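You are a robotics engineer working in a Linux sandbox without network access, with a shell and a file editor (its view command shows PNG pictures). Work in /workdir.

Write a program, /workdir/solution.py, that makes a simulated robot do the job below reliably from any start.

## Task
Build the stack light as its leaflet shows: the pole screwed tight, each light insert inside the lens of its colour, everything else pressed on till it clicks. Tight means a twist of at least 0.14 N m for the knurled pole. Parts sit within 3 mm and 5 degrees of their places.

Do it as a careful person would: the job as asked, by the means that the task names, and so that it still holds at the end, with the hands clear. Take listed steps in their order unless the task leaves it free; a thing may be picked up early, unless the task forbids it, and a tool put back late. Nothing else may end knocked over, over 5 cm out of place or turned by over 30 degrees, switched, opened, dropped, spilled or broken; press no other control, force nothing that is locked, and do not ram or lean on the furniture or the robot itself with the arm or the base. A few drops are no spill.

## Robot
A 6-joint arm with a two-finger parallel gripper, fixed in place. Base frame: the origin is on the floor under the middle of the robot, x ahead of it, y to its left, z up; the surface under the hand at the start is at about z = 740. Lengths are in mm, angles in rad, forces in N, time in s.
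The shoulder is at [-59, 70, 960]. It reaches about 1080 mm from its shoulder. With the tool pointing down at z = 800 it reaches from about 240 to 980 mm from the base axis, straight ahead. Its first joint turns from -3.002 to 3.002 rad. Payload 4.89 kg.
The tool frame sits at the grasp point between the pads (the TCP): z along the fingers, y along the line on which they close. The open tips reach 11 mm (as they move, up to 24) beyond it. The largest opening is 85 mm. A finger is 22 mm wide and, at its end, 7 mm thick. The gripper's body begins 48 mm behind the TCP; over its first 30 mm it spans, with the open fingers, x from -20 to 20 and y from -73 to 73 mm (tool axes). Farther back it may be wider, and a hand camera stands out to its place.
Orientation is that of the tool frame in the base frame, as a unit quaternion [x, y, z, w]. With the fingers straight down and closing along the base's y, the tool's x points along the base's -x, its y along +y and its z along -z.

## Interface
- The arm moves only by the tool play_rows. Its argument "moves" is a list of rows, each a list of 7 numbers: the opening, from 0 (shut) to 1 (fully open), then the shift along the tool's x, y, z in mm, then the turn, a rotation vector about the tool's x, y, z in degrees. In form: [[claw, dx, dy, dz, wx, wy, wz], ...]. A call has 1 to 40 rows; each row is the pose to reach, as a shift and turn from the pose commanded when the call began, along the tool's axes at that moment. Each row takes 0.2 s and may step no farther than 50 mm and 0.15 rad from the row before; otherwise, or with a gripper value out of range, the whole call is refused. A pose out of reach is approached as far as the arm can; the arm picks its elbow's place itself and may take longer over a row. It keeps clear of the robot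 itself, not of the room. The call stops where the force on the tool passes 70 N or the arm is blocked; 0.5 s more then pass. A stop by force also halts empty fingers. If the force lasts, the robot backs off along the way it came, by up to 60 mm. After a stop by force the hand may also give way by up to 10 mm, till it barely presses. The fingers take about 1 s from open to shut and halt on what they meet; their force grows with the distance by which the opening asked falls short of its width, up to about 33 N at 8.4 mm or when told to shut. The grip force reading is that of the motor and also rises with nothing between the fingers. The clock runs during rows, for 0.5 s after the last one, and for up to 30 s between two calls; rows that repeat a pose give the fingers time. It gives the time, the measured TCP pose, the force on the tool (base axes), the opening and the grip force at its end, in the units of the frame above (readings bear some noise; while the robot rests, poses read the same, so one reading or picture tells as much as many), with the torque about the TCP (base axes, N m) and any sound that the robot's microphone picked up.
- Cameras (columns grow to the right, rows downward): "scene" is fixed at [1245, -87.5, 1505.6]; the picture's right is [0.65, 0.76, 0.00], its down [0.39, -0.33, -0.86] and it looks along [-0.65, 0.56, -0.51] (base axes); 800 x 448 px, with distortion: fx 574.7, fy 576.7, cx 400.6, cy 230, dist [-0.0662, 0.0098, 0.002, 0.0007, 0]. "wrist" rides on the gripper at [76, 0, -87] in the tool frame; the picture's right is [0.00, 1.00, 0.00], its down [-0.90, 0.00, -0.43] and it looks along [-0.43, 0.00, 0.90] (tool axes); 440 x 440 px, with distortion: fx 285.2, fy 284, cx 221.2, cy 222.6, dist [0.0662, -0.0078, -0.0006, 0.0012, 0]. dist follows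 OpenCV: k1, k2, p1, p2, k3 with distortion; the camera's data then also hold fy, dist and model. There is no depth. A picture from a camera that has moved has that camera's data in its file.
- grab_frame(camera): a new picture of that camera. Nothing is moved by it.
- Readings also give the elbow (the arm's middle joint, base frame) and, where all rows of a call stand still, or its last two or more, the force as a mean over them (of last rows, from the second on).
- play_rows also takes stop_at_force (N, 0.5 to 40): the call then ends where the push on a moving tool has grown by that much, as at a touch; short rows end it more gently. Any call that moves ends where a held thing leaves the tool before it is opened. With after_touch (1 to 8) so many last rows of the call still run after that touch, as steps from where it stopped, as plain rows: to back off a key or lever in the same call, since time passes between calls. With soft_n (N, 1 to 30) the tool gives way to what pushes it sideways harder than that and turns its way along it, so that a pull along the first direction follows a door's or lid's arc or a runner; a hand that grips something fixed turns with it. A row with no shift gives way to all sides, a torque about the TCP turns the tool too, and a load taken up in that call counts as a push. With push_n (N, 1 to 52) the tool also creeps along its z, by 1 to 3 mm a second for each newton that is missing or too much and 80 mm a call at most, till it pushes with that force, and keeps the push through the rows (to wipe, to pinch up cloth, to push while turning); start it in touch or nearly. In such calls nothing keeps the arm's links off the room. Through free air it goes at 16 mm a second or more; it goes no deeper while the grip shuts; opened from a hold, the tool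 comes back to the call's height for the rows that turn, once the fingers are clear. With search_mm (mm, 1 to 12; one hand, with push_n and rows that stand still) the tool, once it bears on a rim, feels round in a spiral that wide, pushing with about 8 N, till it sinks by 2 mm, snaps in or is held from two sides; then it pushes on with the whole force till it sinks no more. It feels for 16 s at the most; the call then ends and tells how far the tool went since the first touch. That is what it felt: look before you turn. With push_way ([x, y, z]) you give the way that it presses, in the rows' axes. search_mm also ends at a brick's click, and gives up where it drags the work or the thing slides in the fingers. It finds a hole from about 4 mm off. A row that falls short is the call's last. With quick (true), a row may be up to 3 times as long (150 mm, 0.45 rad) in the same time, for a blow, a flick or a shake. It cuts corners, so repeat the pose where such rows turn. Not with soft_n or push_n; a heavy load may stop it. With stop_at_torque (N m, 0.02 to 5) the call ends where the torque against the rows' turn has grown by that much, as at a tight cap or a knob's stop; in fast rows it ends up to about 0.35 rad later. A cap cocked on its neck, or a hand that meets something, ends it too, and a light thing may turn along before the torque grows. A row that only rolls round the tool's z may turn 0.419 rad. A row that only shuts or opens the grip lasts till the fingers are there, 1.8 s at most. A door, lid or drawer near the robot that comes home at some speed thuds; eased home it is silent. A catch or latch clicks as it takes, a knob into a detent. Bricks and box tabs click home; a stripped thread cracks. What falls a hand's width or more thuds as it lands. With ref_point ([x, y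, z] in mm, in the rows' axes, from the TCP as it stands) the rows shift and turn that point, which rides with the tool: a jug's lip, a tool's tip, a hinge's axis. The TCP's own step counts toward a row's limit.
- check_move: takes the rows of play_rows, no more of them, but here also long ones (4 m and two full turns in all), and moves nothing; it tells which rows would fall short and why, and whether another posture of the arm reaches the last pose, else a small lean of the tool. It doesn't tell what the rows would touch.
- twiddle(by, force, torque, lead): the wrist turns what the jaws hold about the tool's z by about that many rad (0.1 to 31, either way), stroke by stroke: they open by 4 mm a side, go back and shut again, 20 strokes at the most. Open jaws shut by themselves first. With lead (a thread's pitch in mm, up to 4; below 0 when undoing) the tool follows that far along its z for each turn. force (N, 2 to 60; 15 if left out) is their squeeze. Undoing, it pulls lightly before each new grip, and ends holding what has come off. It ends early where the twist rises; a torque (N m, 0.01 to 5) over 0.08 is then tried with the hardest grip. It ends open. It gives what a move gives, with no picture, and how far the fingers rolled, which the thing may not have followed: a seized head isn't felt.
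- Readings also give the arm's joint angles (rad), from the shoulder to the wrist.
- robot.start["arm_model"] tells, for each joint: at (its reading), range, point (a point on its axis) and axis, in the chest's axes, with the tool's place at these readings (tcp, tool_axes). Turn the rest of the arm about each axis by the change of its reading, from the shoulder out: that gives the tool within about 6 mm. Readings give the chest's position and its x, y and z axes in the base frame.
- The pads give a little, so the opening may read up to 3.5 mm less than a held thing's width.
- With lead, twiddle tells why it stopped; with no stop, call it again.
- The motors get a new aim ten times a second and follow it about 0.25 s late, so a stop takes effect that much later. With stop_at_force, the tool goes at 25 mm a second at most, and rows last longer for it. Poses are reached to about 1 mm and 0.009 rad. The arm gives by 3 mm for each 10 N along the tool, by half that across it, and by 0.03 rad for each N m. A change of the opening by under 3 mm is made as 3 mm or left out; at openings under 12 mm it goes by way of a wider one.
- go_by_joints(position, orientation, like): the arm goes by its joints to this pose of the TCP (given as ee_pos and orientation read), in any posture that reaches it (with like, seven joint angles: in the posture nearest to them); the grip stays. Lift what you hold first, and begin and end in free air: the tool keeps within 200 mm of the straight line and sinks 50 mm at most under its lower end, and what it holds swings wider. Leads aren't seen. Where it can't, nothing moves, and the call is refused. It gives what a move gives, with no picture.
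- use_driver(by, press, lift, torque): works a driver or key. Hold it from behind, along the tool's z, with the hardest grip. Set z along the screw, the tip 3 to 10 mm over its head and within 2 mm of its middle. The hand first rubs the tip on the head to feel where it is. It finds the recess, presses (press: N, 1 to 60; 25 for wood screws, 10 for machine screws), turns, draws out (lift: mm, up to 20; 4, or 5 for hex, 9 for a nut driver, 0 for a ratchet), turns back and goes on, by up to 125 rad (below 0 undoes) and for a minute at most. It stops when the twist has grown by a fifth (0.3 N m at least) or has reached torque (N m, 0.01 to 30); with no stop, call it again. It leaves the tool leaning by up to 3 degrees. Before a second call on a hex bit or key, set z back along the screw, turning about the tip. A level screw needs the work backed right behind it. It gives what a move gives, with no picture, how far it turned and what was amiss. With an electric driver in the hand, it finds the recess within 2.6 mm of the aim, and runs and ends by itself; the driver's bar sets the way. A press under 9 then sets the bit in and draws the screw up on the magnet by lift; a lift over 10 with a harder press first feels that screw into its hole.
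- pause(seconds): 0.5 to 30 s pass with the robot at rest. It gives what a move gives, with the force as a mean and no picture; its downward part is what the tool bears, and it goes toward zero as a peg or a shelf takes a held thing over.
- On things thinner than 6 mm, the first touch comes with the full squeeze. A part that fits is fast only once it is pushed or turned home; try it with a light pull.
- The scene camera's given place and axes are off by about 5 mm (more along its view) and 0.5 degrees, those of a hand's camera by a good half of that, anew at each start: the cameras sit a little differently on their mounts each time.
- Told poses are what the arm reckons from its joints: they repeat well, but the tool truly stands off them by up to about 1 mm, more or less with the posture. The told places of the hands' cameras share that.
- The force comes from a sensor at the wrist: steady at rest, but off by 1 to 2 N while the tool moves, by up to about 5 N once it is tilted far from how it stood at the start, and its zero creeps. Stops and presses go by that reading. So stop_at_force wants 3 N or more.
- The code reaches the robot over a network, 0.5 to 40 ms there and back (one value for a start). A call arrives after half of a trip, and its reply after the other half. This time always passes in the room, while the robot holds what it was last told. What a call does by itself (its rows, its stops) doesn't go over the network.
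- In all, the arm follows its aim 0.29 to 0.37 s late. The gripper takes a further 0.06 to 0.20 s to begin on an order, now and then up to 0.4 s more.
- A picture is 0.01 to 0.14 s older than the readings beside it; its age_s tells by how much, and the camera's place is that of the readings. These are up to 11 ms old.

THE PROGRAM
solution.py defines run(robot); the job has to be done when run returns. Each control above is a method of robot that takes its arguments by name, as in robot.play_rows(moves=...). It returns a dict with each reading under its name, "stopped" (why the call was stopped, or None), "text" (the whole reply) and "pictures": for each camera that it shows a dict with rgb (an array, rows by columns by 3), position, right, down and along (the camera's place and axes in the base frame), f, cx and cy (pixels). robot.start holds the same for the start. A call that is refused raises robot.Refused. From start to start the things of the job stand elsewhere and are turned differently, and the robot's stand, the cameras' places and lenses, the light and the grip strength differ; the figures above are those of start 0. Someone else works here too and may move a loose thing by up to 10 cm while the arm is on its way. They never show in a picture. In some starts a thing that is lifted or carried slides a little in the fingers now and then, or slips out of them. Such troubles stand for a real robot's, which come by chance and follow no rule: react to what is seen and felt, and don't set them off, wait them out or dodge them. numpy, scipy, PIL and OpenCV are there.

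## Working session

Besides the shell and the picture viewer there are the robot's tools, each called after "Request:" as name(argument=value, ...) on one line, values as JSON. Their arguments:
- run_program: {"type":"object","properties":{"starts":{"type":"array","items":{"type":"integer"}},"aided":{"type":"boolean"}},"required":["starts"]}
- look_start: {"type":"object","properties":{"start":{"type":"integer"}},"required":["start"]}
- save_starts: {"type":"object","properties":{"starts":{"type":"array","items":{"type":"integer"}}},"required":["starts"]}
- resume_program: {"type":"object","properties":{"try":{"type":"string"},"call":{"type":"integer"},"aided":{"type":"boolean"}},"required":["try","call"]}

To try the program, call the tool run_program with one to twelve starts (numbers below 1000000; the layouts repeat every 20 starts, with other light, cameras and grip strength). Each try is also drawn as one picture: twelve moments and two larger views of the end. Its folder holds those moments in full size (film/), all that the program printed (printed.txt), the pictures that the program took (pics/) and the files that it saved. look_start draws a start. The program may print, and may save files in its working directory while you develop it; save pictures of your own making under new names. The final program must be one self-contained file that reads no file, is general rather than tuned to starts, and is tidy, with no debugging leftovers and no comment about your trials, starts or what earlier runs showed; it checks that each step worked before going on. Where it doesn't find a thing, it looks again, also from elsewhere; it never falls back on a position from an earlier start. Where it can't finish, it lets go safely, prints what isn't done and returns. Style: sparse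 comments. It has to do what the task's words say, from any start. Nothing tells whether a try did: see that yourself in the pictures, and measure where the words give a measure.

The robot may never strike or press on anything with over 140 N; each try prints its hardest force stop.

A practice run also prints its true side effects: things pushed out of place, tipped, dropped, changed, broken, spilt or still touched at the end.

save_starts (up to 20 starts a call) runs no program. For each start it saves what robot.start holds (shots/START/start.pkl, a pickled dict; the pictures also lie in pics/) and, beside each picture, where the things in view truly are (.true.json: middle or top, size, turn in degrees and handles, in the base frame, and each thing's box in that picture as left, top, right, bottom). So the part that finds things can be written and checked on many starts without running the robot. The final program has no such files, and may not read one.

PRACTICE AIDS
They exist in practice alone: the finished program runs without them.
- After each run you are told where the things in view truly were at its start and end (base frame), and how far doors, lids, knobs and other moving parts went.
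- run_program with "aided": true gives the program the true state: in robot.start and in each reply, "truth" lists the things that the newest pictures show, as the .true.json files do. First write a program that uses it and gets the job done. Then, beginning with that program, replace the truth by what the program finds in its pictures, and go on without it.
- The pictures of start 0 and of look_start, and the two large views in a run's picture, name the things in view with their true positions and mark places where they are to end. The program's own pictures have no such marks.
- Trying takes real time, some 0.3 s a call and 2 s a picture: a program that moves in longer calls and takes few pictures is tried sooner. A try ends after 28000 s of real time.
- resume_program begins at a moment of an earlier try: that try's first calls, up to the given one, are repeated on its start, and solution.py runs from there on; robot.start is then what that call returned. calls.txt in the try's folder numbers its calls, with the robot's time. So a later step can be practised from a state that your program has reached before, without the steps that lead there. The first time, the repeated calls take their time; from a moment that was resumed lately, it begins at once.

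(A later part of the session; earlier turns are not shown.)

```bash
cd /workdir; cat dev/src/01_parts.py dev/src/02_view.py
```

```text
"""Builds the stack light: pole, terminal base, three inserts with their lenses, top cover.

Lengths are in mm and angles in rad, in the robot's base frame.
"""
import collections
import contextlib
import copy
import itertools
from dataclasses import dataclass, replace

import cv2
import numpy as np
from scipy import ndimage
from scipy.optimize import least_squares
from scipy.spatial.transform import Rotation

UP = np.array([0.0, 0.0, 1.0])


class GiveUp(Exception):
    """The job cannot go on."""


class Setback(Exception):
    """A step went wrong and has to be tried again."""


def unit(v):
    return v / np.linalg.norm(v, axis=-1, keepdims=True)


def turn(vector):
    return Rotation.from_rotvec(vector).as_matrix()


def level(heading):
    return np.array([np.cos(heading), np.sin(heading), 0.0])


def heading_of(v):
    return np.arctan2(v[1], v[0])


def outside(*excess):
    """The distance from a block, given how far a point lies beyond each pair of its faces."""
    return np.sqrt(sum(np.maximum(e, 0) ** 2 for e in excess)) + np.minimum(np.max(excess, 0), 0)


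def box(xs, ys, zs):
    return np.array(list(itertools.product(xs, ys, zs)), float)


def ring(height, radius, n=32):
    a = np.arange(n) * 2 * np.pi / n
    return np.c_[radius * np.cos(a), radius * np.sin(a), np.full(n, height)]


# ------------------------------------------------------------------ the parts

class Kind:
    """A turned part, as cones (material, height, radius, height, radius) from its lower end up."""

    def __init__(self, name, cones, band=None, sink=0, push=0, slope=0.0, colour=None, inner=False):
        self.name, self.cones, self.colour = name, cones, colour
        self.band = band        # the stretch of heights that the pads may grip
        self.sink = sink        # how far it goes down over, or into, what carries it
        self.push = push        # the force that sends it home
        self.slope = slope      # of its axis when it lies on its side
        self.inner = inner      # it sits inside the next part and carries nothing
        self.length = cones[-1][3]
        self.radius = max(max(c[2], c[4]) for c in cones)
        half = self.length / 2
        self.solids = [(m, np.vstack([ring(u0 - half, r0), ring(u1 - half, r1)]))
                       for m, u0, r0, u1, r1 in cones]
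        self.hull = np.vstack([points for _, points in self.solids])
        if band:
            middle = np.mean(band)
            self.width = 2 * next(c[2] for c in cones if c[1] <= middle <= c[3])


def lens(colour):
    return Kind(colour + " lens",
                [(colour, 0, 22.7, 37, 22.7), ("black", 37, 23, 42, 23), ("black", 42, 18, 52, 18)],
                band=(11, 32), sink=10, push=30, colour=colour)


def insert(colour):
    return Kind(colour + " light insert",
                [("steel", 0, 6.8, 10, 6.8), ("white", 10, 9, 12.5, 9), (colour, 12.5, 8.7, 28, 8.7),
                 (colour, 28, 8.7, 32, 5)],
                band=(12, 29), sink=8, push=20, colour=colour, inner=True)


POLE = Kind("knurled pole",
            [("knurl", 0, 16, 16, 16), ("steel", 16, 11, 55, 11), ("cap", 55, 11, 56, 10)],
            band=(23, 54), sink=12, slope=-0.124)
BASE = Kind("terminal base",
            [("black", 0, 17, 5, 23), ("black", 5, 23, 22, 23), ("stripe", 22, 23, 25, 23),
             ("black", 25, 23, 32, 23), ("black", 32, 18, 42, 18)],
            band=(6, 32), sink=12, push=30)
COVER = Kind("top cover", [("black", 0, 23, 14, 23), ("black", 14, 23, 17, 20)],
             band=(2.5, 14), sink=10, push=30)
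COLOURS = ("green", "orange", "red")
STEPS = [POLE, BASE, *(make(c) for c in COLOURS for make in (insert, lens)), COVER]

PLATE = np.array([49.6, 39.6, 5.0])
FOOT = Kind("foot", [("black", 5, 30, 10, 30), ("black", 10, 30, 20, 17), ("steel", 20, 5.5, 30.5, 5.5),
                     ("steel", 30.5, 5.5, 32, 4.5)])
FOOT.solids.insert(0, ("plate", box([-PLATE[0], PLATE[0]], [-PLATE[1], PLATE[1]], [PLATE[2] - 16])))
FOOT.hull = np.vstack([points for _, points in FOOT.solids])


@dataclass
class Part:
    kind: Kind
    centre: np.ndarray
    axes: np.ndarray
    rest: str = "up"            # up, down or side

    @property
    def axis(self):
        return self.axes[:, 2]

    def world(self, points):
        return points @ self.axes.T + self.centre

    def solids(self):
        return [self.world(points) for _, points in self.kind.solids]

    def distance(self, points):
        """From these points to the cylinder round the part."""
        offset = points - self.centre
        along = offset @ self.axis
        across = np.sqrt(np.maximum((offset ** 2).sum(-1) - along ** 2, 0))
        return outside(across - self.kind.radius, np.abs(along) - self.kind.length / 2)

    def moved(self, shift=(0, 0, 0), spin=(0, 0, 0)):
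        return Part(self.kind, self.centre + shift, turn(spin) @ self.axes, self.rest)


def resting(kind, xy, floor, rest="up", heading=0.0):
    """The part as it rests on a level surface; on its side, its top end points along heading."""
    tip = {"up": 0, "down": np.pi, "side": np.pi / 2 - kind.slope}[rest]
    axes = turn(UP * heading) @ turn([0, tip, 0])
    height = kind.length / 2 if rest != "side" else -(kind.hull @ axes[2]).min()
    return Part(kind, np.array([xy[0], xy[1], floor + height]), axes, rest)


# ------------------------------------------------------------------ pictures

HUES = {"red": -6, "orange": 55, "green": 156, "yellow": 82}
METALS = ("steel", "knurl", "cap", "plate", "white", "stripe")


def ramp(x, zero, one):
    return np.clip((x - zero) / (one - zero), 0, 1).astype(np.float32)


def fill(image, outline, value):
    cv2.fillConvexPoly(image, np.round(outline * 16).astype(np.int32), value, shift=4)


def sample(image, uv):
    uv = uv.astype(np.float32)
    return cv2.remap(image, uv[..., 0], uv[..., 1], cv2.INTER_LINEAR)


class View:
    """An undistorted picture with its camera and, for each pixel, what it seems to show."""

    def __init__(self, picture):
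        u, _, vt = np.linalg.svd(np.array([picture["right"], picture["down"], picture["along"]], float).T)
        self.position, self.axes = np.array(picture["position"], float), u @ vt
        self.focal = np.array([picture["f"], picture.get("fy", picture["f"])])
        self.middle = np.array([picture["cx"], picture["cy"]])
        self.size = np.array(picture["rgb"].shape[1::-1])
        k = np.array([[self.focal[0], 0, self.middle[0]], [0, self.focal[1], self.middle[1]], [0, 0, 1]])
        maps = cv2.initUndistortRectifyMap(k, np.array(picture.get("dist", [0] * 5), float), None, k,
                                           tuple(map(int, self.size)), cv2.CV_32FC1)
        rgb = np.asarray(picture["rgb"], np.float32)
        self.rgb = cv2.GaussianBlur(cv2.remap(rgb, *maps, cv2.INTER_CUBIC).clip(0, 255), (0, 0), 0.7)
        inside = cv2.remap(np.ones(rgb.shape[:2], np.float32), *maps, cv2.INTER_LINEAR) > 0.99
        self.open = ndimage.binary_erosion(inside, iterations=3).astype(np.float32)
        self.classify()

    def classify(self):
        log = np.log(self.rgb + 6)
        blue = log[..., 2] - log[..., 0]
        bench = (blue > 0.14) & (blue < 0.7) & (self.rgb.mean(2) > 45)
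        log -= np.median(log[bench], 0) if bench.sum() > 500 else np.log([110, 132, 147])
        light = log.mean(2)
        red, blue = log[..., 0] - log[..., 1], log[..., 2] - log[..., 1]
        strength = np.hypot(red - 0.16, blue + 0.1)
        hue = np.degrees(np.arctan2(-blue - 0.13, red - 0.2))
        grey = ramp(strength, 0.4, 0.25)
        warm = cv2.GaussianBlur(red - blue, (0, 0), 0.8)
        bluish = ramp(np.abs(warm - 0.01), 0.19, 0.11) * grey
        weight = bluish * ramp(light, -0.9, -0.6) * ramp(light, 0.6, 0.45) * self.open
        shade = light - cv2.blur(light * weight, (61, 61)) / (cv2.blur(weight, (61, 61)) + 0.02)
        table = bluish * ramp(shade, -1.1, -0.75) * ramp(shade, 0.5, 0.35)
        rough = np.abs(light - cv2.GaussianBlur(light, (0, 0), 3))
        rough = ramp(cv2.GaussianBlur(rough, (0, 0), 1.5), 0.03, 0.09)
        self.shows = {name: (1 - grey) * ramp(np.abs(hue - h), 22 if name == "green" else 17, 10)
                      for name, h in HUES.items()}
        self.shows["table"] = table
        self.shows["bare"] = np.maximum(table, cv2.dilate(self.shows["yellow"], np.ones((5, 5))))
        self.shows["black"] = grey * np.maximum((1 - table) * ramp(shade, 0.0, -0.3), ramp(shade, -0.5, -0.85))
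        self.shows["paper"] = grey * (1 - table) * ramp(shade, -0.45, -0.15)
        self.shows["metal"] = grey * np.maximum(1 - table, 0.45 * rough) * ramp(shade, -1.6, -0.9)
        self.light, self.grey = light, grey
        self.evidence = {}

    def project(self, points):
        p = (points - self.position) @ self.axes
        return p[..., :2] / np.maximum(p[..., 2:], 5) * self.focal + self.middle

    def on_level(self, uv, z):
        n = (np.asarray(uv, float) - self.middle) / self.focal
        ray = np.concatenate([n, np.ones_like(n[..., :1])], -1) @ self.axes.T
        return self.position + ray * (z - self.position[2]) / np.minimum(ray[..., 2:], -1e-3)

    def scale(self, point):
        """Pixels for each mm at this point."""
        return self.focal[0] / max((point - self.position) @ self.axes[:, 2], 5)

    def overlooks(self, point):
        """Whether it looks down on the point steeply enough to place it."""
        return unit(self.position - point)[2] > 0.35

    def sees(self, points):
        """The share of these points that is in the picture and not hidden by the hand."""
        points = np.atleast_2d(points)
        ahead = (points - self.position) @ self.axes[:, 2] > 30
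        return float((sample(self.open, self.project(points)[None])[0] * ahead).mean())

    def cover(self, solids, rim):
        """The pixels that these convex solids hide, with a rim round them."""
        mask = np.zeros(self.open.shape, np.uint8)
        for points in solids:
            if ((points - self.position) @ self.axes[:, 2]).max() > 20:
                fill(mask, cv2.convexHull(self.project(points).clip(-4000, 4000).astype(np.float32))[:, 0], 1)
        return cv2.dilate(mask, cv2.getStructuringElement(cv2.MORPH_ELLIPSE, (2 * rim + 1,) * 2)) > 0

    def shows_part(self, part):
        return self.sees(part.world(part.kind.hull[::5]))

    def bare_share(self, part):
        """The share of the part's place in the picture that shows bare bench."""
        place = self.cover(part.solids(), 0) * self.open
        return (place * self.shows["bare"]).sum() / max(place.sum(), 1)

    def without(self, solids, rim=2):
        """This view with what the solids hide left out."""
        view = copy.copy(self)
        view.open = self.open * ~self.cover(solids, rim)
        return view

    def with_bare(self, solid):
        """This view with the light, plain face of this solid counted as bare bench."""
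        view, face = copy.copy(self), self.cover([solid], 2) * self.open
        if face.any():
            plain = face * self.grey * ramp(self.light - np.percentile(self.light[face > 0], 80), -0.42, -0.25)
            view.shows = {name: shows + plain * ((name in ("table", "bare")) - shows)
                          for name, shows in self.shows.items()}
            view.evidence = {}
        return view

    def outlines(self, part):
        """Material, corners in the part's frame and outline in the picture of each solid, far ones first."""
        height = (self.position - part.centre) @ part.axis
        found = []
        for material, points in sorted(part.kind.solids, key=lambda s: -abs(s[1][:, 2].mean() - height)):
            uv = self.project(part.world(points)).clip(-4000, 4000)
            corners = cv2.convexHull(uv.astype(np.float32), returnPoints=False)[:, 0]
            found.append((material, points[corners], uv[corners]))
        return found


def paint(outlines, rim, zoom=1):
    """A small picture of the solids' numbers (0 is the background) and its corner in the view."""
    every = np.vstack([uv for _, _, uv in outlines])
    corner = np.floor(every.min(0)).astype(int) - rim
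    size = np.minimum(np.ceil(every.max(0)).astype(int) + rim + 1 - corner, 700)
    labels = np.zeros(size[::-1] * zoom, np.uint8)
    for number, (_, _, uv) in enumerate(outlines, 1):
        fill(labels, (uv - corner) * zoom, number)
    return labels, corner


def crop(image, corner, shape):
    """A window of the image, with zeros beyond its border."""
    window = np.zeros(shape, np.float32)
    (x0, y0), (x1, y1) = np.maximum(corner, 0), np.minimum(corner + shape[::-1], image.shape[::-1])
    if x1 > x0 and y1 > y0:
        window[y0 - corner[1]:y1 - corner[1], x0 - corner[0]:x1 - corner[0]] = image[y0:y1, x0:x1]
    return window


# ------------------------------------------------------------------ fitting shapes to edges

def model_edges(view, part):
    """Points (in the part's frame) on its visible borders, their normals in the picture and materials."""
    outlines = view.outlines(part)
    labels, corner = paint(outlines, 3, zoom=3)
    names = np.array([""] + [material for material, _, _ in outlines])
    points, normals, inner, outer = [], [], [], []
    for number, (material, corners, uv) in enumerate(outlines, 1):
        side = np.roll(uv, -1, 0) - uv
        length = np.linalg.norm(side, axis=1)
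        at = np.arange(0.5, length.sum(), max(2.0, length.sum() / 110))
        k = np.searchsorted(np.cumsum(length), at)
        share = 1 - (np.cumsum(length)[k] - at) / length[k]
        p = corners[k] + share[:, None] * (np.roll(corners, -1, 0)[k] - corners[k])
        n = side[k][:, ::-1] * [1, -1] / length[k, None]
        spot = view.project(part.world(p))
        n *= np.sign(((spot - uv.mean(0)) * n).sum(1))[:, None]
        probe = np.round((spot[None] - corner + np.array([-0.6, 0.9])[:, None, None] * n) * 3).astype(int)
        probe = probe.clip(0, np.array(labels.shape[::-1]) - 1)
        within, beyond = labels[probe[..., 1], probe[..., 0]]
        keep = (within == number) & (beyond < number) & (names[beyond] != material)
        points.append(p[keep])
        normals.append(n[keep])
        inner += [material] * keep.sum()
        outer += list(names[beyond[keep]])
    return np.vstack(points), np.vstack(normals), np.array(inner), np.array(outer)


def match_edges(view, part, reach):
    """Pairs the part's borders with the picture's edges up to reach pixels away."""
    points, normals, inner, outer = model_edges(view, part)
    uv = view.project(part.world(points))
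    if len(points):
        keep = sample(view.open, uv[:, None] + normals[:, None] * np.array([-2, 0, 2])[:, None]).min(1) > 0.9
        points, normals, inner, outer, uv = (a[keep] for a in (points, normals, inner, outer, uv))
    if not len(points):
        return points, normals, uv, np.zeros(0)
    steps = np.arange(-reach - 2, reach + 2.1, 0.5)
    line = uv[:, None] + normals[:, None] * steps[:, None]
    along = (normals[:, ::-1] * [1, -1])[:, None]
    rgb = sum(sample(view.rgb, line + k * along) for k in (-1, 0, 1)) / 3
    change = np.zeros(line.shape[:2])
    change[:, 1:-1] = np.linalg.norm(rgb[:, 2:] - rgb[:, :-2], axis=2)
    fitting = np.ones_like(change)
    for material in ("black", *COLOURS):
        for sides, sign in ((outer, -1), (inner, 1)):
            rows = sides == material
            if rows.any():
                shows = view.shows[material] if material != "black" else ramp(view.light, 0.0, -1.6)
                across = sign * 1.5 * normals[rows, None]
                drop = sample(shows, line[rows] - across) - sample(shows, line[rows] + across)
                fitting[rows] = 0.1 + 0.9 * ramp(drop, 0, 0.5 if material != "black" else 0.1)
    peak = (change >= np.roll(change, 1, 1)) & (change >= np.roll(change, -1, 1)) & (np.abs(steps) <= reach)
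    merit = np.sqrt(change) * fitting * peak * np.exp(-0.5 * (steps / (0.8 * reach)) ** 2)
    best = (merit * (sample(view.open, line) > 0.9)).argmax(1).clip(1, len(steps) - 2)
    rows = np.arange(len(best))
    a, b, c = (change[rows, best + k] for k in (-1, 0, 1))
    offset = steps[best] + 0.25 * ((a - c) / np.minimum(a - 2 * b + c, -1e-6)).clip(-2, 2)
    weight = ramp(b, 3, 16) * fitting[rows, best] * (merit[rows, best] > 0)
    return points, normals, uv + normals * offset[:, None], weight


def edge_errors(view, part, match):
    points, normals, uv, weight = match
    return ((view.project(part.world(points)) - uv) * normals).sum(1) * np.sqrt(weight)


def fit_edges(place, spread, reaches):
    """Finds the values for which place(values), a list of (view, part), agrees best with the edges."""
    spread = np.array(spread, float)
    values = np.zeros(len(spread))
    for reach in reaches:
        matches = [match_edges(view, part, reach) for view, part in place(values)]

        def errors(scaled):
            found = [edge_errors(view, part, match) for (view, part), match in zip(place(scaled * spread), matches)]
            found = np.concatenate(found) / (0.25 * reach)
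            return np.r_[np.sign(found) * np.sqrt(np.log1p(found ** 2)), scaled]

        values = least_squares(errors, values / spread, max_nfev=8, x_scale="jac").x * spread
    return values


def edge_support(view, part):
    """How much of the part's visible outline lies on edges, and how many points were tried."""
    points, normals, uv, weight = match_edges(view, part, 2)
    miss = ((view.project(part.world(points)) - uv) * normals).sum(1)
    return float((weight * np.exp(-0.5 * (miss / 0.8) ** 2)).sum() / max(len(points), 1)), len(points)


def hollow(view, cover):
    """Whether the cover shows the dark inner wall of its open side."""
    face = cover.centre + 4.5 * UP
    light = sample(view.light, view.project(face + np.array([ring(0, r) for r in range(12, 22)])))
    far = ring(0, 1) @ unit((face - view.position) * [1, 1, 0]) > 0.3
    return np.median(light[-2:]) - np.median(light[:-1, far].min(0)) > 0.45


def settle(part, views, reaches=(5, 3, 2)):
    """The resting part, shifted and turned on its surface to fit the views."""
    views = [view for view in views if view.shows_part(part) > 0.3]
    if not views:
        return part
    turns = part.rest == "side" or part.kind is FOOT

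    def placed(v):
        return part.moved((v[0], v[1], 0), UP * (v[2] if turns else 0))

    part = placed(fit_edges(lambda v: [(view, placed(v)) for view in views], [5, 5, 0.3][:2 + turns], reaches))
    if part.kind is COVER and part.rest != "side":
        best = max(views, key=lambda view: view.shows_part(part) ** 4 * view.scale(part.centre))
        return resting(COVER, part.centre, part.centre[2] - COVER.length / 2, "down" if hollow(best, part) else "up")
    return part
```

```bash
cd /workdir; cat dev/src/02b_find.py dev/src/03_hand.py
```

```text
# ------------------------------------------------------------------ finding things

LEAFLET = np.array([210.0, 158.0, 262.0])   # half its width, and the run and rise of its face
HALF_TURN = np.arange(28) * np.pi / 28


def evidence(view, kind):
    """For each material of this kind, and for the rim round it, how well each pixel agrees."""
    if kind.colour not in view.evidence:
        shows = view.shows
        tinted = sum(shows[name] for name in HUES)
        maps = {"black": 1.8 * shows["black"] - 0.8,
                "metal": 1.5 * shows["metal"] - 0.5 - 0.5 * tinted,
                "rim": shows["bare"] - 0.5 - 0.3 * shows["paper"],
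                "bare": shows["bare"] - shows.get(kind.colour, 0)}
        if kind.colour:
            maps[kind.colour] = 2.0 * shows[kind.colour] - 0.5 - 0.5 * shows["table"] - 0.5 * shows["black"]
            maps["rim"] = maps["rim"] - 1.5 * shows[kind.colour]
        view.evidence[kind.colour] = maps
    return view.evidence[kind.colour]


def regions(view, part):
    """Small masks of the part's materials and of the rim round it, and their corner in the view."""
    rim = int(np.clip(round(4 * view.scale(part.centre)), 2, 12))
    outlines = view.outlines(part)
    labels, corner = paint(outlines, rim + 1)
    channels = np.array([""] + ["metal" if m in METALS else m for m, _, _ in outlines])
    masks = {name: (channels == name)[labels].astype(np.float32) for name in set(channels[1:])}
    near, far = (cv2.dilate(sum(masks.values()), np.ones((2 * r + 1,) * 2)) for r in (1, rim))
    return {**masks, "rim": far - near}, corner


def best_shift(view, part):
    """The part, shifted on its surface to where the picture agrees best, and that agreement for each pixel."""
    masks, corner = regions(view, part)
    slack = min(int(0.55 * max(part.kind.length, 2 * part.kind.radius) * view.scale(part.centre)) + 2, 90)
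    shape = tuple(np.add(masks["rim"].shape, 2 * slack))
    seen, agrees = crop(view.open, corner - slack, shape), evidence(view, part.kind)
    total = sum(cv2.matchTemplate(crop(agrees[name], corner - slack, shape) * seen, mask, cv2.TM_CCORR)
                for name, mask in masks.items())
    total = cv2.GaussianBlur(total, (0, 0), 1.5 * view.scale(part.centre))
    shift = np.array(np.unravel_index(total.argmax(), total.shape)[::-1]) - slack
    area = sum(mask.sum() for name, mask in masks.items() if name != "rim")
    centre = view.on_level(view.project(part.centre) + shift, part.centre[2])
    return total.max() / max(area, 1), replace(part, centre=centre)


def judge(part, views):
    """The summed agreement (mm²), its mean, how many whole sights it rests on, and how bare the rim is."""
    total = area = sights = bare = rim = 0.0
    for view in views:
        if view.shows_part(part) > 0.3:
            masks, corner = regions(view, part)
            seen = crop(view.open, corner, masks["rim"].shape) / view.scale(part.centre) ** 2
            agrees = {name: crop(image, corner, seen.shape) * seen for name, image in evidence(view, part.kind).items()}
            total += sum((agrees[name] * mask).sum() for name, mask in masks.items())
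            around = masks.pop("rim")
            bare, rim = bare + (agrees["bare"] * around).sum(), rim + (seen * around).sum()
            area, sights = area + (sum(masks.values()) * seen).sum(), sights + view.shows_part(part)
    return total, total / max(area, 1), sights, bare / max(rim, 1)


def seeds(view, channel, floor, within):
    """The middles of the patches on the bench that show this material."""
    scale = view.scale(view.on_level(view.middle, floor))
    shows = view.shows[channel] * view.open
    if channel == "metal":
        others = sum(view.shows[name] for name in HUES) + ndimage.binary_opening(
            view.shows["black"] > 0.5, iterations=max(2, int(9 * scale)))
        shows = shows * ~ndimage.binary_dilation(others > 0.5, iterations=max(2, int(6 * scale)))
    blurred = cv2.GaussianBlur(shows.astype(np.float32), (0, 0), max(1.5, (4 if channel in HUES else 8) * scale))
    peaks = (blurred == ndimage.maximum_filter(blurred, max(5, int(30 * scale)))) & (blurred > 0.3)
    size = (int(110 * scale) | 1,) * 2
    peaks &= cv2.blur(view.shows["table"] * view.open, size) > 0.15 * cv2.blur(view.open, size)
    labels, count = ndimage.label(peaks)
    found = [np.array(at[::-1]) for at in ndimage.center_of_mass(peaks, labels, range(1, count + 1))]
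    found = [uv for uv in found if within(view.on_level(uv, floor + 15))]
    return sorted(found, key=lambda uv: -blurred[int(uv[1]), int(uv[0])])[:30]


def guesses(view, kinds, floor, within):
    """Rough poses in which these kinds would explain patches of the picture."""
    found = []
    for channel in (*COLOURS, "black", "metal"):
        wanted = [k for k in kinds if (k.colour or ("metal" if k is POLE else "black")) == channel]
        if channel == "metal" and len(kinds) == 1 and kinds[0].inner:
            wanted = kinds      # an insert that stands on its head hardly shows its colour
        for uv in seeds(view, channel, floor, within) if wanted else ():
            for kind in wanted:
                rests = {"up": HALF_TURN[::2]} if kind is FOOT else {
                    "up": [0], "down": [0], "side": 2 * HALF_TURN[::1 if kind is POLE else 2]}
                for rest, headings in rests.items():
                    height = resting(kind, (0, 0), floor, rest).centre[2]
                    tried = [best_shift(view, resting(kind, view.on_level(uv, height), floor, rest, heading))
                             for heading in headings]
                    share, part = max(tried, key=lambda t: t[0])
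                    if share > (0.15 if kind is POLE else 0.3):
                        found.append(part)
                        if kind is POLE and rest == "side":
                            found.append(max((t for t in tried if t[1].axis @ part.axis < -0.5),
                                             key=lambda t: t[0])[1])
    return found


def overlap(a, b):
    core = [min(p.kind.radius, p.kind.length / 2) for p in (a, b)]
    return np.linalg.norm((a.centre - b.centre)[:2]) < 0.9 * sum(core)


def merit(part, views, expected=False):
    """A score for the part in this pose that is zero unless it really seems to be there."""
    total, share, sights, bare = judge(part, views)
    edges = np.array([edge_support(view, part) for view in views if view.shows_part(part) > 0.3]).reshape(-1, 2)
    support = edges.prod(1).sum() / max(edges[:, 1].sum(), 1)
    if part.kind is POLE:       # it mirrors the bench: its edges are faint, and it is easily mistaken
        faintest = 0.15 if part.rest == "side" else 0.3
        least = (0.15, 0.5, 0.7, 0.12, 0.7) if expected else (0.34, 0.65, 0.8, faintest, 0.85)
        signs = share + support / 4, share + support, sights, support, bare
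        return total * (support + 0.4) * np.greater(signs, least).all()
    easy = expected or part.kind.colour
    whole = 0.9 if part.kind.inner and not expected else 0.68      # a glimpse of a lens looks like its insert
    least = 0.25 if easy and support > 0.6 else 0.5, whole, 0.25 if easy and share > 0.8 else 0.42, 0.3
    odds = 0.8 if part.rest == "down" else 1.0
    return odds * total * (support + 0.15) * np.greater((share, sights, support, bare), least).all()


def detect(views, kinds, floor, within):
    """The best pose in these views of each of these kinds that they show."""
    rough = [part for view in views for part in guesses(view, kinds, floor, within)]
    tried, ranked = [], []
    for (total, share, _, _), part in sorted(((judge(part, views), part) for part in rough), key=lambda r: -r[0][0]):
        beaten = any(score > 1.2 * total and overlap(part, other) for score, other in ranked)
        again = any(p.kind is part.kind and p.axis @ part.axis > 0.9 and np.linalg.norm(p.centre - part.centre) < 6
                    for p in tried)
        if share > (0.15 if part.kind is POLE else 0.35) and not beaten and not again:
            tried.append(part)
            part = settle(part, views, (4, 3, 2))
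            ranked.append((merit(part, views), part))
    found = {}
    for score, part in sorted(ranked, key=lambda r: -r[0]):
        if score and within(part.centre) and part.kind not in found \
                and not any(overlap(part, other) for other in found.values()):
            found[part.kind] = part
    return found


def leaflet_points(corner, across, up):
    """Points on the plane of a leaflet given as (x, y, heading, floor); across and up are in mm."""
    slant = np.hypot(LEAFLET[1], LEAFLET[2])
    x, y, heading, floor = (np.asarray(v)[..., None] for v in corner)
    back = np.maximum(up, 0) * LEAFLET[1] / slant + np.minimum(up, 0)
    return np.stack(np.broadcast_arrays(x + across * np.cos(heading) - back * np.sin(heading),
                                        y + across * np.sin(heading) + back * np.cos(heading),
                                        floor + np.maximum(up, 0) * LEAFLET[2] / slant), -1)


def fit_leaflet(views, guess, spans):
    """Searches round the guess for the leaflet: paper inside its border and none outside."""
    x, up, half, rim = np.linspace(-195, 195, 14), np.linspace(10, 290, 8), LEAFLET[0], 6
    across = np.r_[x, x, x, *(np.full(8, side * (half + out)) for out in (-rim, rim) for side in (-1, 1))]
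    ups = np.r_[np.full(14, rim), np.full(14, -rim), np.full(14, 295), np.tile(up, 4)]
    sign = np.r_[np.ones(14), -np.ones(14), np.full(14, 0.5), np.ones(16), -np.ones(16)]
    best, share = np.array(guess, float), 0.0
    for span in spans:
        a, b, c = (g.ravel() for g in np.meshgrid(*(np.linspace(-s, s, n) for s, n in zip(span, (21, 31, 13)))))
        spot = best[:2] + np.outer(a, level(best[2])[:2]) + np.outer(b, level(best[2] + np.pi / 2)[:2])
        points = leaflet_points((spot[:, 0], spot[:, 1], best[2] + c, best[3]), across, ups)
        score, weight = 0, 0
        for view in views:
            uv = view.project(points)
            sheet = (view.shows["paper"] * ramp(view.light, -0.25, 0.1) - 0.5) * view.open
            score = score + (sample(sheet, uv) * sign).sum(1)
            weight = weight + (sample(view.open, uv) * np.abs(sign)).sum(1)
        k = score.argmax()
        best, share = np.r_[spot[k], best[2] + c[k], best[3]], 2 * score[k] / max(weight[k], 20)
    return best, share


# ------------------------------------------------------------------ the hand and the arm

DOWN = np.diag([-1.0, 1.0, -1.0])
FULL_OPENING = 85.0
PAD = np.array([11.0, 37.0])                # half its width, and its length
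CAMERA = np.array([76.2, 0.0, -86.0])
CAMERA_AXES = np.array([[0, -0.9026, -0.4305], [1, 0, 0], [0, -0.4305, 0.9026]])
UPPER_ARM, FOREARM, SIDE_STEP, WRIST, HAND = 425.0, 392.1, 134.0, 100.0, 242.0
HEADINGS = np.arange(24) * np.pi / 12


@dataclass
class Pose:
    """A pose of the tool, or an array of them."""
    position: np.ndarray
    axes: np.ndarray

    def __getitem__(self, index):
        return Pose(self.position[index], self.axes[index])

    def shifted(self, shift):
        return Pose(self.position + shift, self.axes)

    def world(self, points):
        return points @ np.swapaxes(self.axes, -1, -2) + self.position[..., None, :]

    def carry(self, part):
        """A part that is given in the tool's frame, in the base frame."""
        return Part(part.kind, self.position + self.axes @ part.centre, self.axes @ part.axes, part.rest)

    def hold(self, part):
        return Part(part.kind, (part.centre - self.position) @ self.axes, self.axes.T @ part.axes, part.rest)


def stacked(poses):
    return Pose(np.array([pose.position for pose in poses]), np.array([pose.axes for pose in poses]))


def tool_axes(heading, tilt=0.0):
    """Fingers down and the camera looking along heading; a positive tilt raises the camera's side."""
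    return turn(np.multiply.outer(heading, UP)) @ DOWN @ turn([0, tilt, 0])


def tip_reach(opening):
    """How far the fingertips stand beyond the TCP; the fingers swing on 57.5 mm links."""
    return np.sqrt(57.5 ** 2 - (opening / 2 - 5.5) ** 2) - 33


def hand_solids(opening):
    """What the wrist camera sees of the hand, as convex solids in the tool frame."""
    y, z = opening / 2, tip_reach(opening)
    finger = [box([-11, 11], [y, y + 7], [z - 38, z]),
              np.vstack([box([-11, 11], [y + 7, y + 11], [z - 8]), box([-14, 14], [y + 3, y + 17], [z - 34, z - 46])]),
              np.vstack([box([-20, 20], [y - 1, y + 16], [z - 37, z - 50]), box([-20, 20], [4, 21], [-88, -74])]),
              np.vstack([box([-14, 14], [y + 10, y + 33], [z - 41, z - 60]), box([-14, 14], [45, 72], [-90, -66])])]
    return finger + [points * [1, -1, 1] for points in finger] + [box([-16, 16], [-30, 30], [-90, -68])]


def hand_balls(opening, *held):
    """Balls (x, y, z, radius) in the tool frame that take in the hand and what it holds; the camera's come first."""
    y, z = opening / 2, tip_reach(opening)
    inner = np.linspace([y + 8, z - 44], [12, -80], 3)
    outer = np.linspace([y + 21, z - 51], [56, -78], 3)
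    finger = np.array([(side * 6.5, y + 3.5, z - back, 5) for side in (-1, 1) for back in (4.5, 14, 24)]
                      + [(side * 6, y + 9, z - back, r) for side in (-1, 1) for back, r in ((20, 8), (36, 11))]
                      + [(side * 10, *at, 13) for side in (-1, 1) for at in inner] + [(0, *at, 19) for at in outer])
    body = [(77, 0, -97, 22), (77, 0, -114, 22), (50, 0, -120, 20), (-44, 0, -97, 22), (-44, 0, -110, 22),
            (0, -15, -70, 25), (0, 15, -70, 25), (0, 0, -108, 42), (0, 0, -135, 42), (0, 0, -165, 44), (0, 0, -195, 48)]
    load = []
    for part in held:
        ends = max(part.kind.length / 2 - 0.6 * part.kind.radius, 0)
        load += [(*(part.centre + u * part.axis), 1.17 * part.kind.radius) for u in np.linspace(-ends, ends, 3)]
    return np.array([*body, *finger, *(finger * [1, -1, 1, 1]), *load])


class Linkage:
    """The arm's joints in the posture with the elbow up, which it keeps throughout."""

    LINK_RADII = np.array([65, 65, 56, 56, 56, 56] + [65] * 6 + [52] * 2 + [68] * 4)

    def __init__(self, start):
        model = start["arm_model"]
        self.root = np.add(start["chest position"], model["point"][0])
        self.limits = np.delete(np.array(model["range"], float), 2, 0) + [0.08, -0.08]
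        self.limits[1, 0] = -0.17       # farther back, the elbow meets the robot's post
        self.limits[2, 0] = 0.35
        self.limits[4] = 0.42, np.pi - 0.42

    def solve(self, pose):
        """The joint angles for a pose, or nan where it is out of reach."""
        x, z = pose.axes[..., 0], pose.axes[..., 2]
        wrist = pose.position - HAND * z - self.root
        with np.errstate(invalid="ignore"):
            radial = np.sqrt(wrist[..., 0] ** 2 + wrist[..., 1] ** 2 - SIDE_STEP ** 2)
            swing = np.arctan2(wrist[..., 1], wrist[..., 0]) - np.arctan2(SIDE_STEP, radial)
            out = np.stack([np.cos(swing), np.sin(swing), 0 * swing], -1)
            pitch = np.arctan2(-z[..., 2], (z * out).sum(-1))
            r, h = radial - WRIST * np.sin(pitch), wrist[..., 2] - WRIST * np.cos(pitch)
            elbow = np.arccos((r ** 2 + h ** 2 - UPPER_ARM ** 2 - FOREARM ** 2) / (2 * UPPER_ARM * FOREARM))
            lift = np.arctan2(r, h) - np.arctan2(FOREARM * np.sin(elbow), UPPER_ARM + FOREARM * np.cos(elbow))
            back = -np.sin(pitch)[..., None] * out - np.cos(pitch)[..., None] * UP
            joints = np.stack([swing, lift, elbow, lift + elbow + np.pi / 2 - pitch,
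                               np.arccos((z * np.cross(UP, out)).sum(-1).clip(-1, 1)),
                               np.arctan2((x * np.cross(z, back)).sum(-1), (x * back).sum(-1))], -1)
            fine = ((joints > self.limits[:, 0]) & (joints < self.limits[:, 1])).all(-1) & (r > 180)
        return np.where(fine[..., None], joints, np.nan)

    def place(self, joints):
        """The tool's pose and the middles of the balls that take in the links, from the wrist inward."""
        swing, lift, elbow, pitch, yaw, roll = np.moveaxis(joints[..., None], -2, 0)
        out = np.concatenate([np.cos(swing), np.sin(swing), 0 * swing], -1)
        side = np.cross(UP, out)

        def leaning(angle):
            return np.sin(angle) * out + np.cos(angle) * UP

        pitch = lift + elbow + np.pi / 2 - pitch
        upper, fore, step = UPPER_ARM * leaning(lift), FOREARM * leaning(lift + elbow), leaning(pitch)
        z = np.sin(yaw) * leaning(pitch + np.pi / 2) + np.cos(yaw) * side
        x = -np.cos(roll) * step - np.sin(roll) * np.cross(z, step)
        bend = self.root + upper + fore
        wrist = bend + SIDE_STEP * side + WRIST * step
        links = ([bend + d * side for d in (-10, 45, 100)] + [wrist - d * step for d in (125, 80, 40)]
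                 + [bend - t * fore + 7 * side for t in (0.1, 0.22, 0.35, 0.5, 0.65, 0.8)]
                 + [wrist + d * z for d in (-25, 15)] + [bend - fore + 7 * side]
                 + [self.root + t * upper + 138 * side for t in (0.6, 0.8, 1)])
        return Pose(wrist + HAND * z, np.stack([x, np.cross(z, x), z], -1)), np.stack(links, -2)


class Arm:
    """The robot's readings, and moves of the tool given in the base frame."""

    def __init__(self, robot, after_call):
        self.robot, self.after_call = robot, after_call
        self.heard = ""
        self.read(robot.start)
        self.aim = self.pose
        self.claw = min(self.opening, FULL_OPENING)

    def read(self, reply):
        self.pose = Pose(np.array(reply["ee_pos"], float), Rotation.from_quat(reply["orientation"]).as_matrix())
        self.joints = np.delete(np.array(reply["joint angles"], float), 2)
        self.force = np.array(reply.get("mean force", reply["ft_force"]), float)
        self.twist = reply["wrist_torque"][2]
        self.opening = reply["opening"]
        self.stopped = reply["stopped"] or next((key for key in reply if "leant on" in key), None)
        self.heard += str(reply.get("heard") or "")
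        return reply

    def call(self, control, **options):
        try:
            reply = self.read(control(**options))
        except self.robot.Refused as refusal:
            raise Setback(f"a move was refused ({refusal})") from None
        self.after_call()
        return reply

    def rows(self, rows, **options):
        """Plays rows of shifts and turns in the tool's axes."""
        rows = [[self.claw / FULL_OPENING, *map(float, row)] for row in rows]
        return self.call(self.robot.play_rows, moves=rows, **options)

    def follow(self, poses, **options):
        """Goes through these poses, one a row; tells whether it got to the last."""
        turns = Rotation.from_matrix(self.aim.axes.T @ poses.axes).as_rotvec(degrees=True)
        self.rows(np.c_[(poses.position - self.aim.position) @ self.aim.axes, turns], **options)
        miss = self.pose.position - poses.position[-1]
        if self.stopped or np.linalg.norm(miss) > 1.5:
            self.aim = self.pose
        else:
            twist = Rotation.from_matrix(self.pose.axes @ poses.axes[-1].T).as_rotvec()
            self.aim = Pose(poses.position[-1] + miss / 2, turn(twist / 2) @ poses.axes[-1])
        return not self.stopped and np.linalg.norm(miss) < 10

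    def straight(self, goal, step=20.0, **options):
        shift = goal.position - self.aim.position
        twist = Rotation.from_matrix(goal.axes @ self.aim.axes.T).as_rotvec()
        count = int(np.clip(max(np.linalg.norm(shift) / step, np.linalg.norm(twist) / 0.08) + 1, 1, 39))
        share = np.r_[np.arange(1, count + 1) / count, 1][:, None]
        return self.follow(Pose(self.aim.position + share * shift, turn(share * twist) @ self.aim.axes), **options)

    def touch_down(self, goal, slow_from, past=4):
        """Goes down until it touches something, at most so far past the goal; an early touch is tried again."""
        self.straight(goal.shifted(slow_from * UP), step=4, stop_at_force=5)
        for force in (4, 5):
            self.straight(goal.shifted(-past * UP), step=1.5, stop_at_force=force)
            if self.pose.position[2] - goal.position[2] < 3:
                break

    def clicked(self):
        """Whether a click was heard and nothing has come undone since."""
        return self.heard.rfind("snap") > self.heard.rfind("pop")

    def set_claw(self, opening):
        self.claw = min(opening, FULL_OPENING)
        self.rows([np.zeros(6)])

    def rest(self):
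        self.call(self.robot.pause, seconds=0.5)

    def push(self, force, **options):
        """Pushes along the tool, then takes the push off; gives why the push ended."""
        self.rows([np.zeros(6)] * 8, push_n=force, **options)
        outcome = self.stopped or ""
        self.rows([np.zeros(6)] * 8, push_n=1)
        self.aim = self.pose
        return outcome


class Eye:
    """The wrist camera, with the error of its mount: a shift and a turn."""

    def __init__(self, arm):
        self.arm = arm
        self.mount = np.zeros(6)

    def shot(self):
        self.arm.rest()
        picture = self.arm.robot.grab_frame(camera="wrist")["pictures"]["wrist"]
        view = View(picture)
        view.tool = Pose(self.arm.pose.position, view.axes @ CAMERA_AXES.T)
        hand = [view.tool.world(solid) for solid in hand_solids(self.arm.opening)]
        return self.placed(view, self.mount).without(hand, 3 if self.mount.any() else 12)

    @staticmethod
    def placed(view, mount):
        view = copy.copy(view)
        view.position = view.tool.world(CAMERA + mount[None, :3])[0]
        view.axes = view.tool.axes @ CAMERA_AXES @ turn(mount[3:])
        return view

    def calibrate(self, views, foot):
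        """Fits the mount and the foot's place to views of the foot; its height stays unless they disagree."""
        def place(values):
            moved = foot.moved(values[6:9], UP * values[9])
            return [(self.placed(view, values[:6]), moved) for view in views]

        for height in (3.0, 1e-3):
            values = fit_edges(place, [3, 3, 4, 0.007, 0.007, 0.007, 5, 5, height, 0.1], (9, 6, 4, 2, 2))
            if abs(values[8]) > 3:
                break
        self.mount = values[:6]
        return place(values)[0][1]
```

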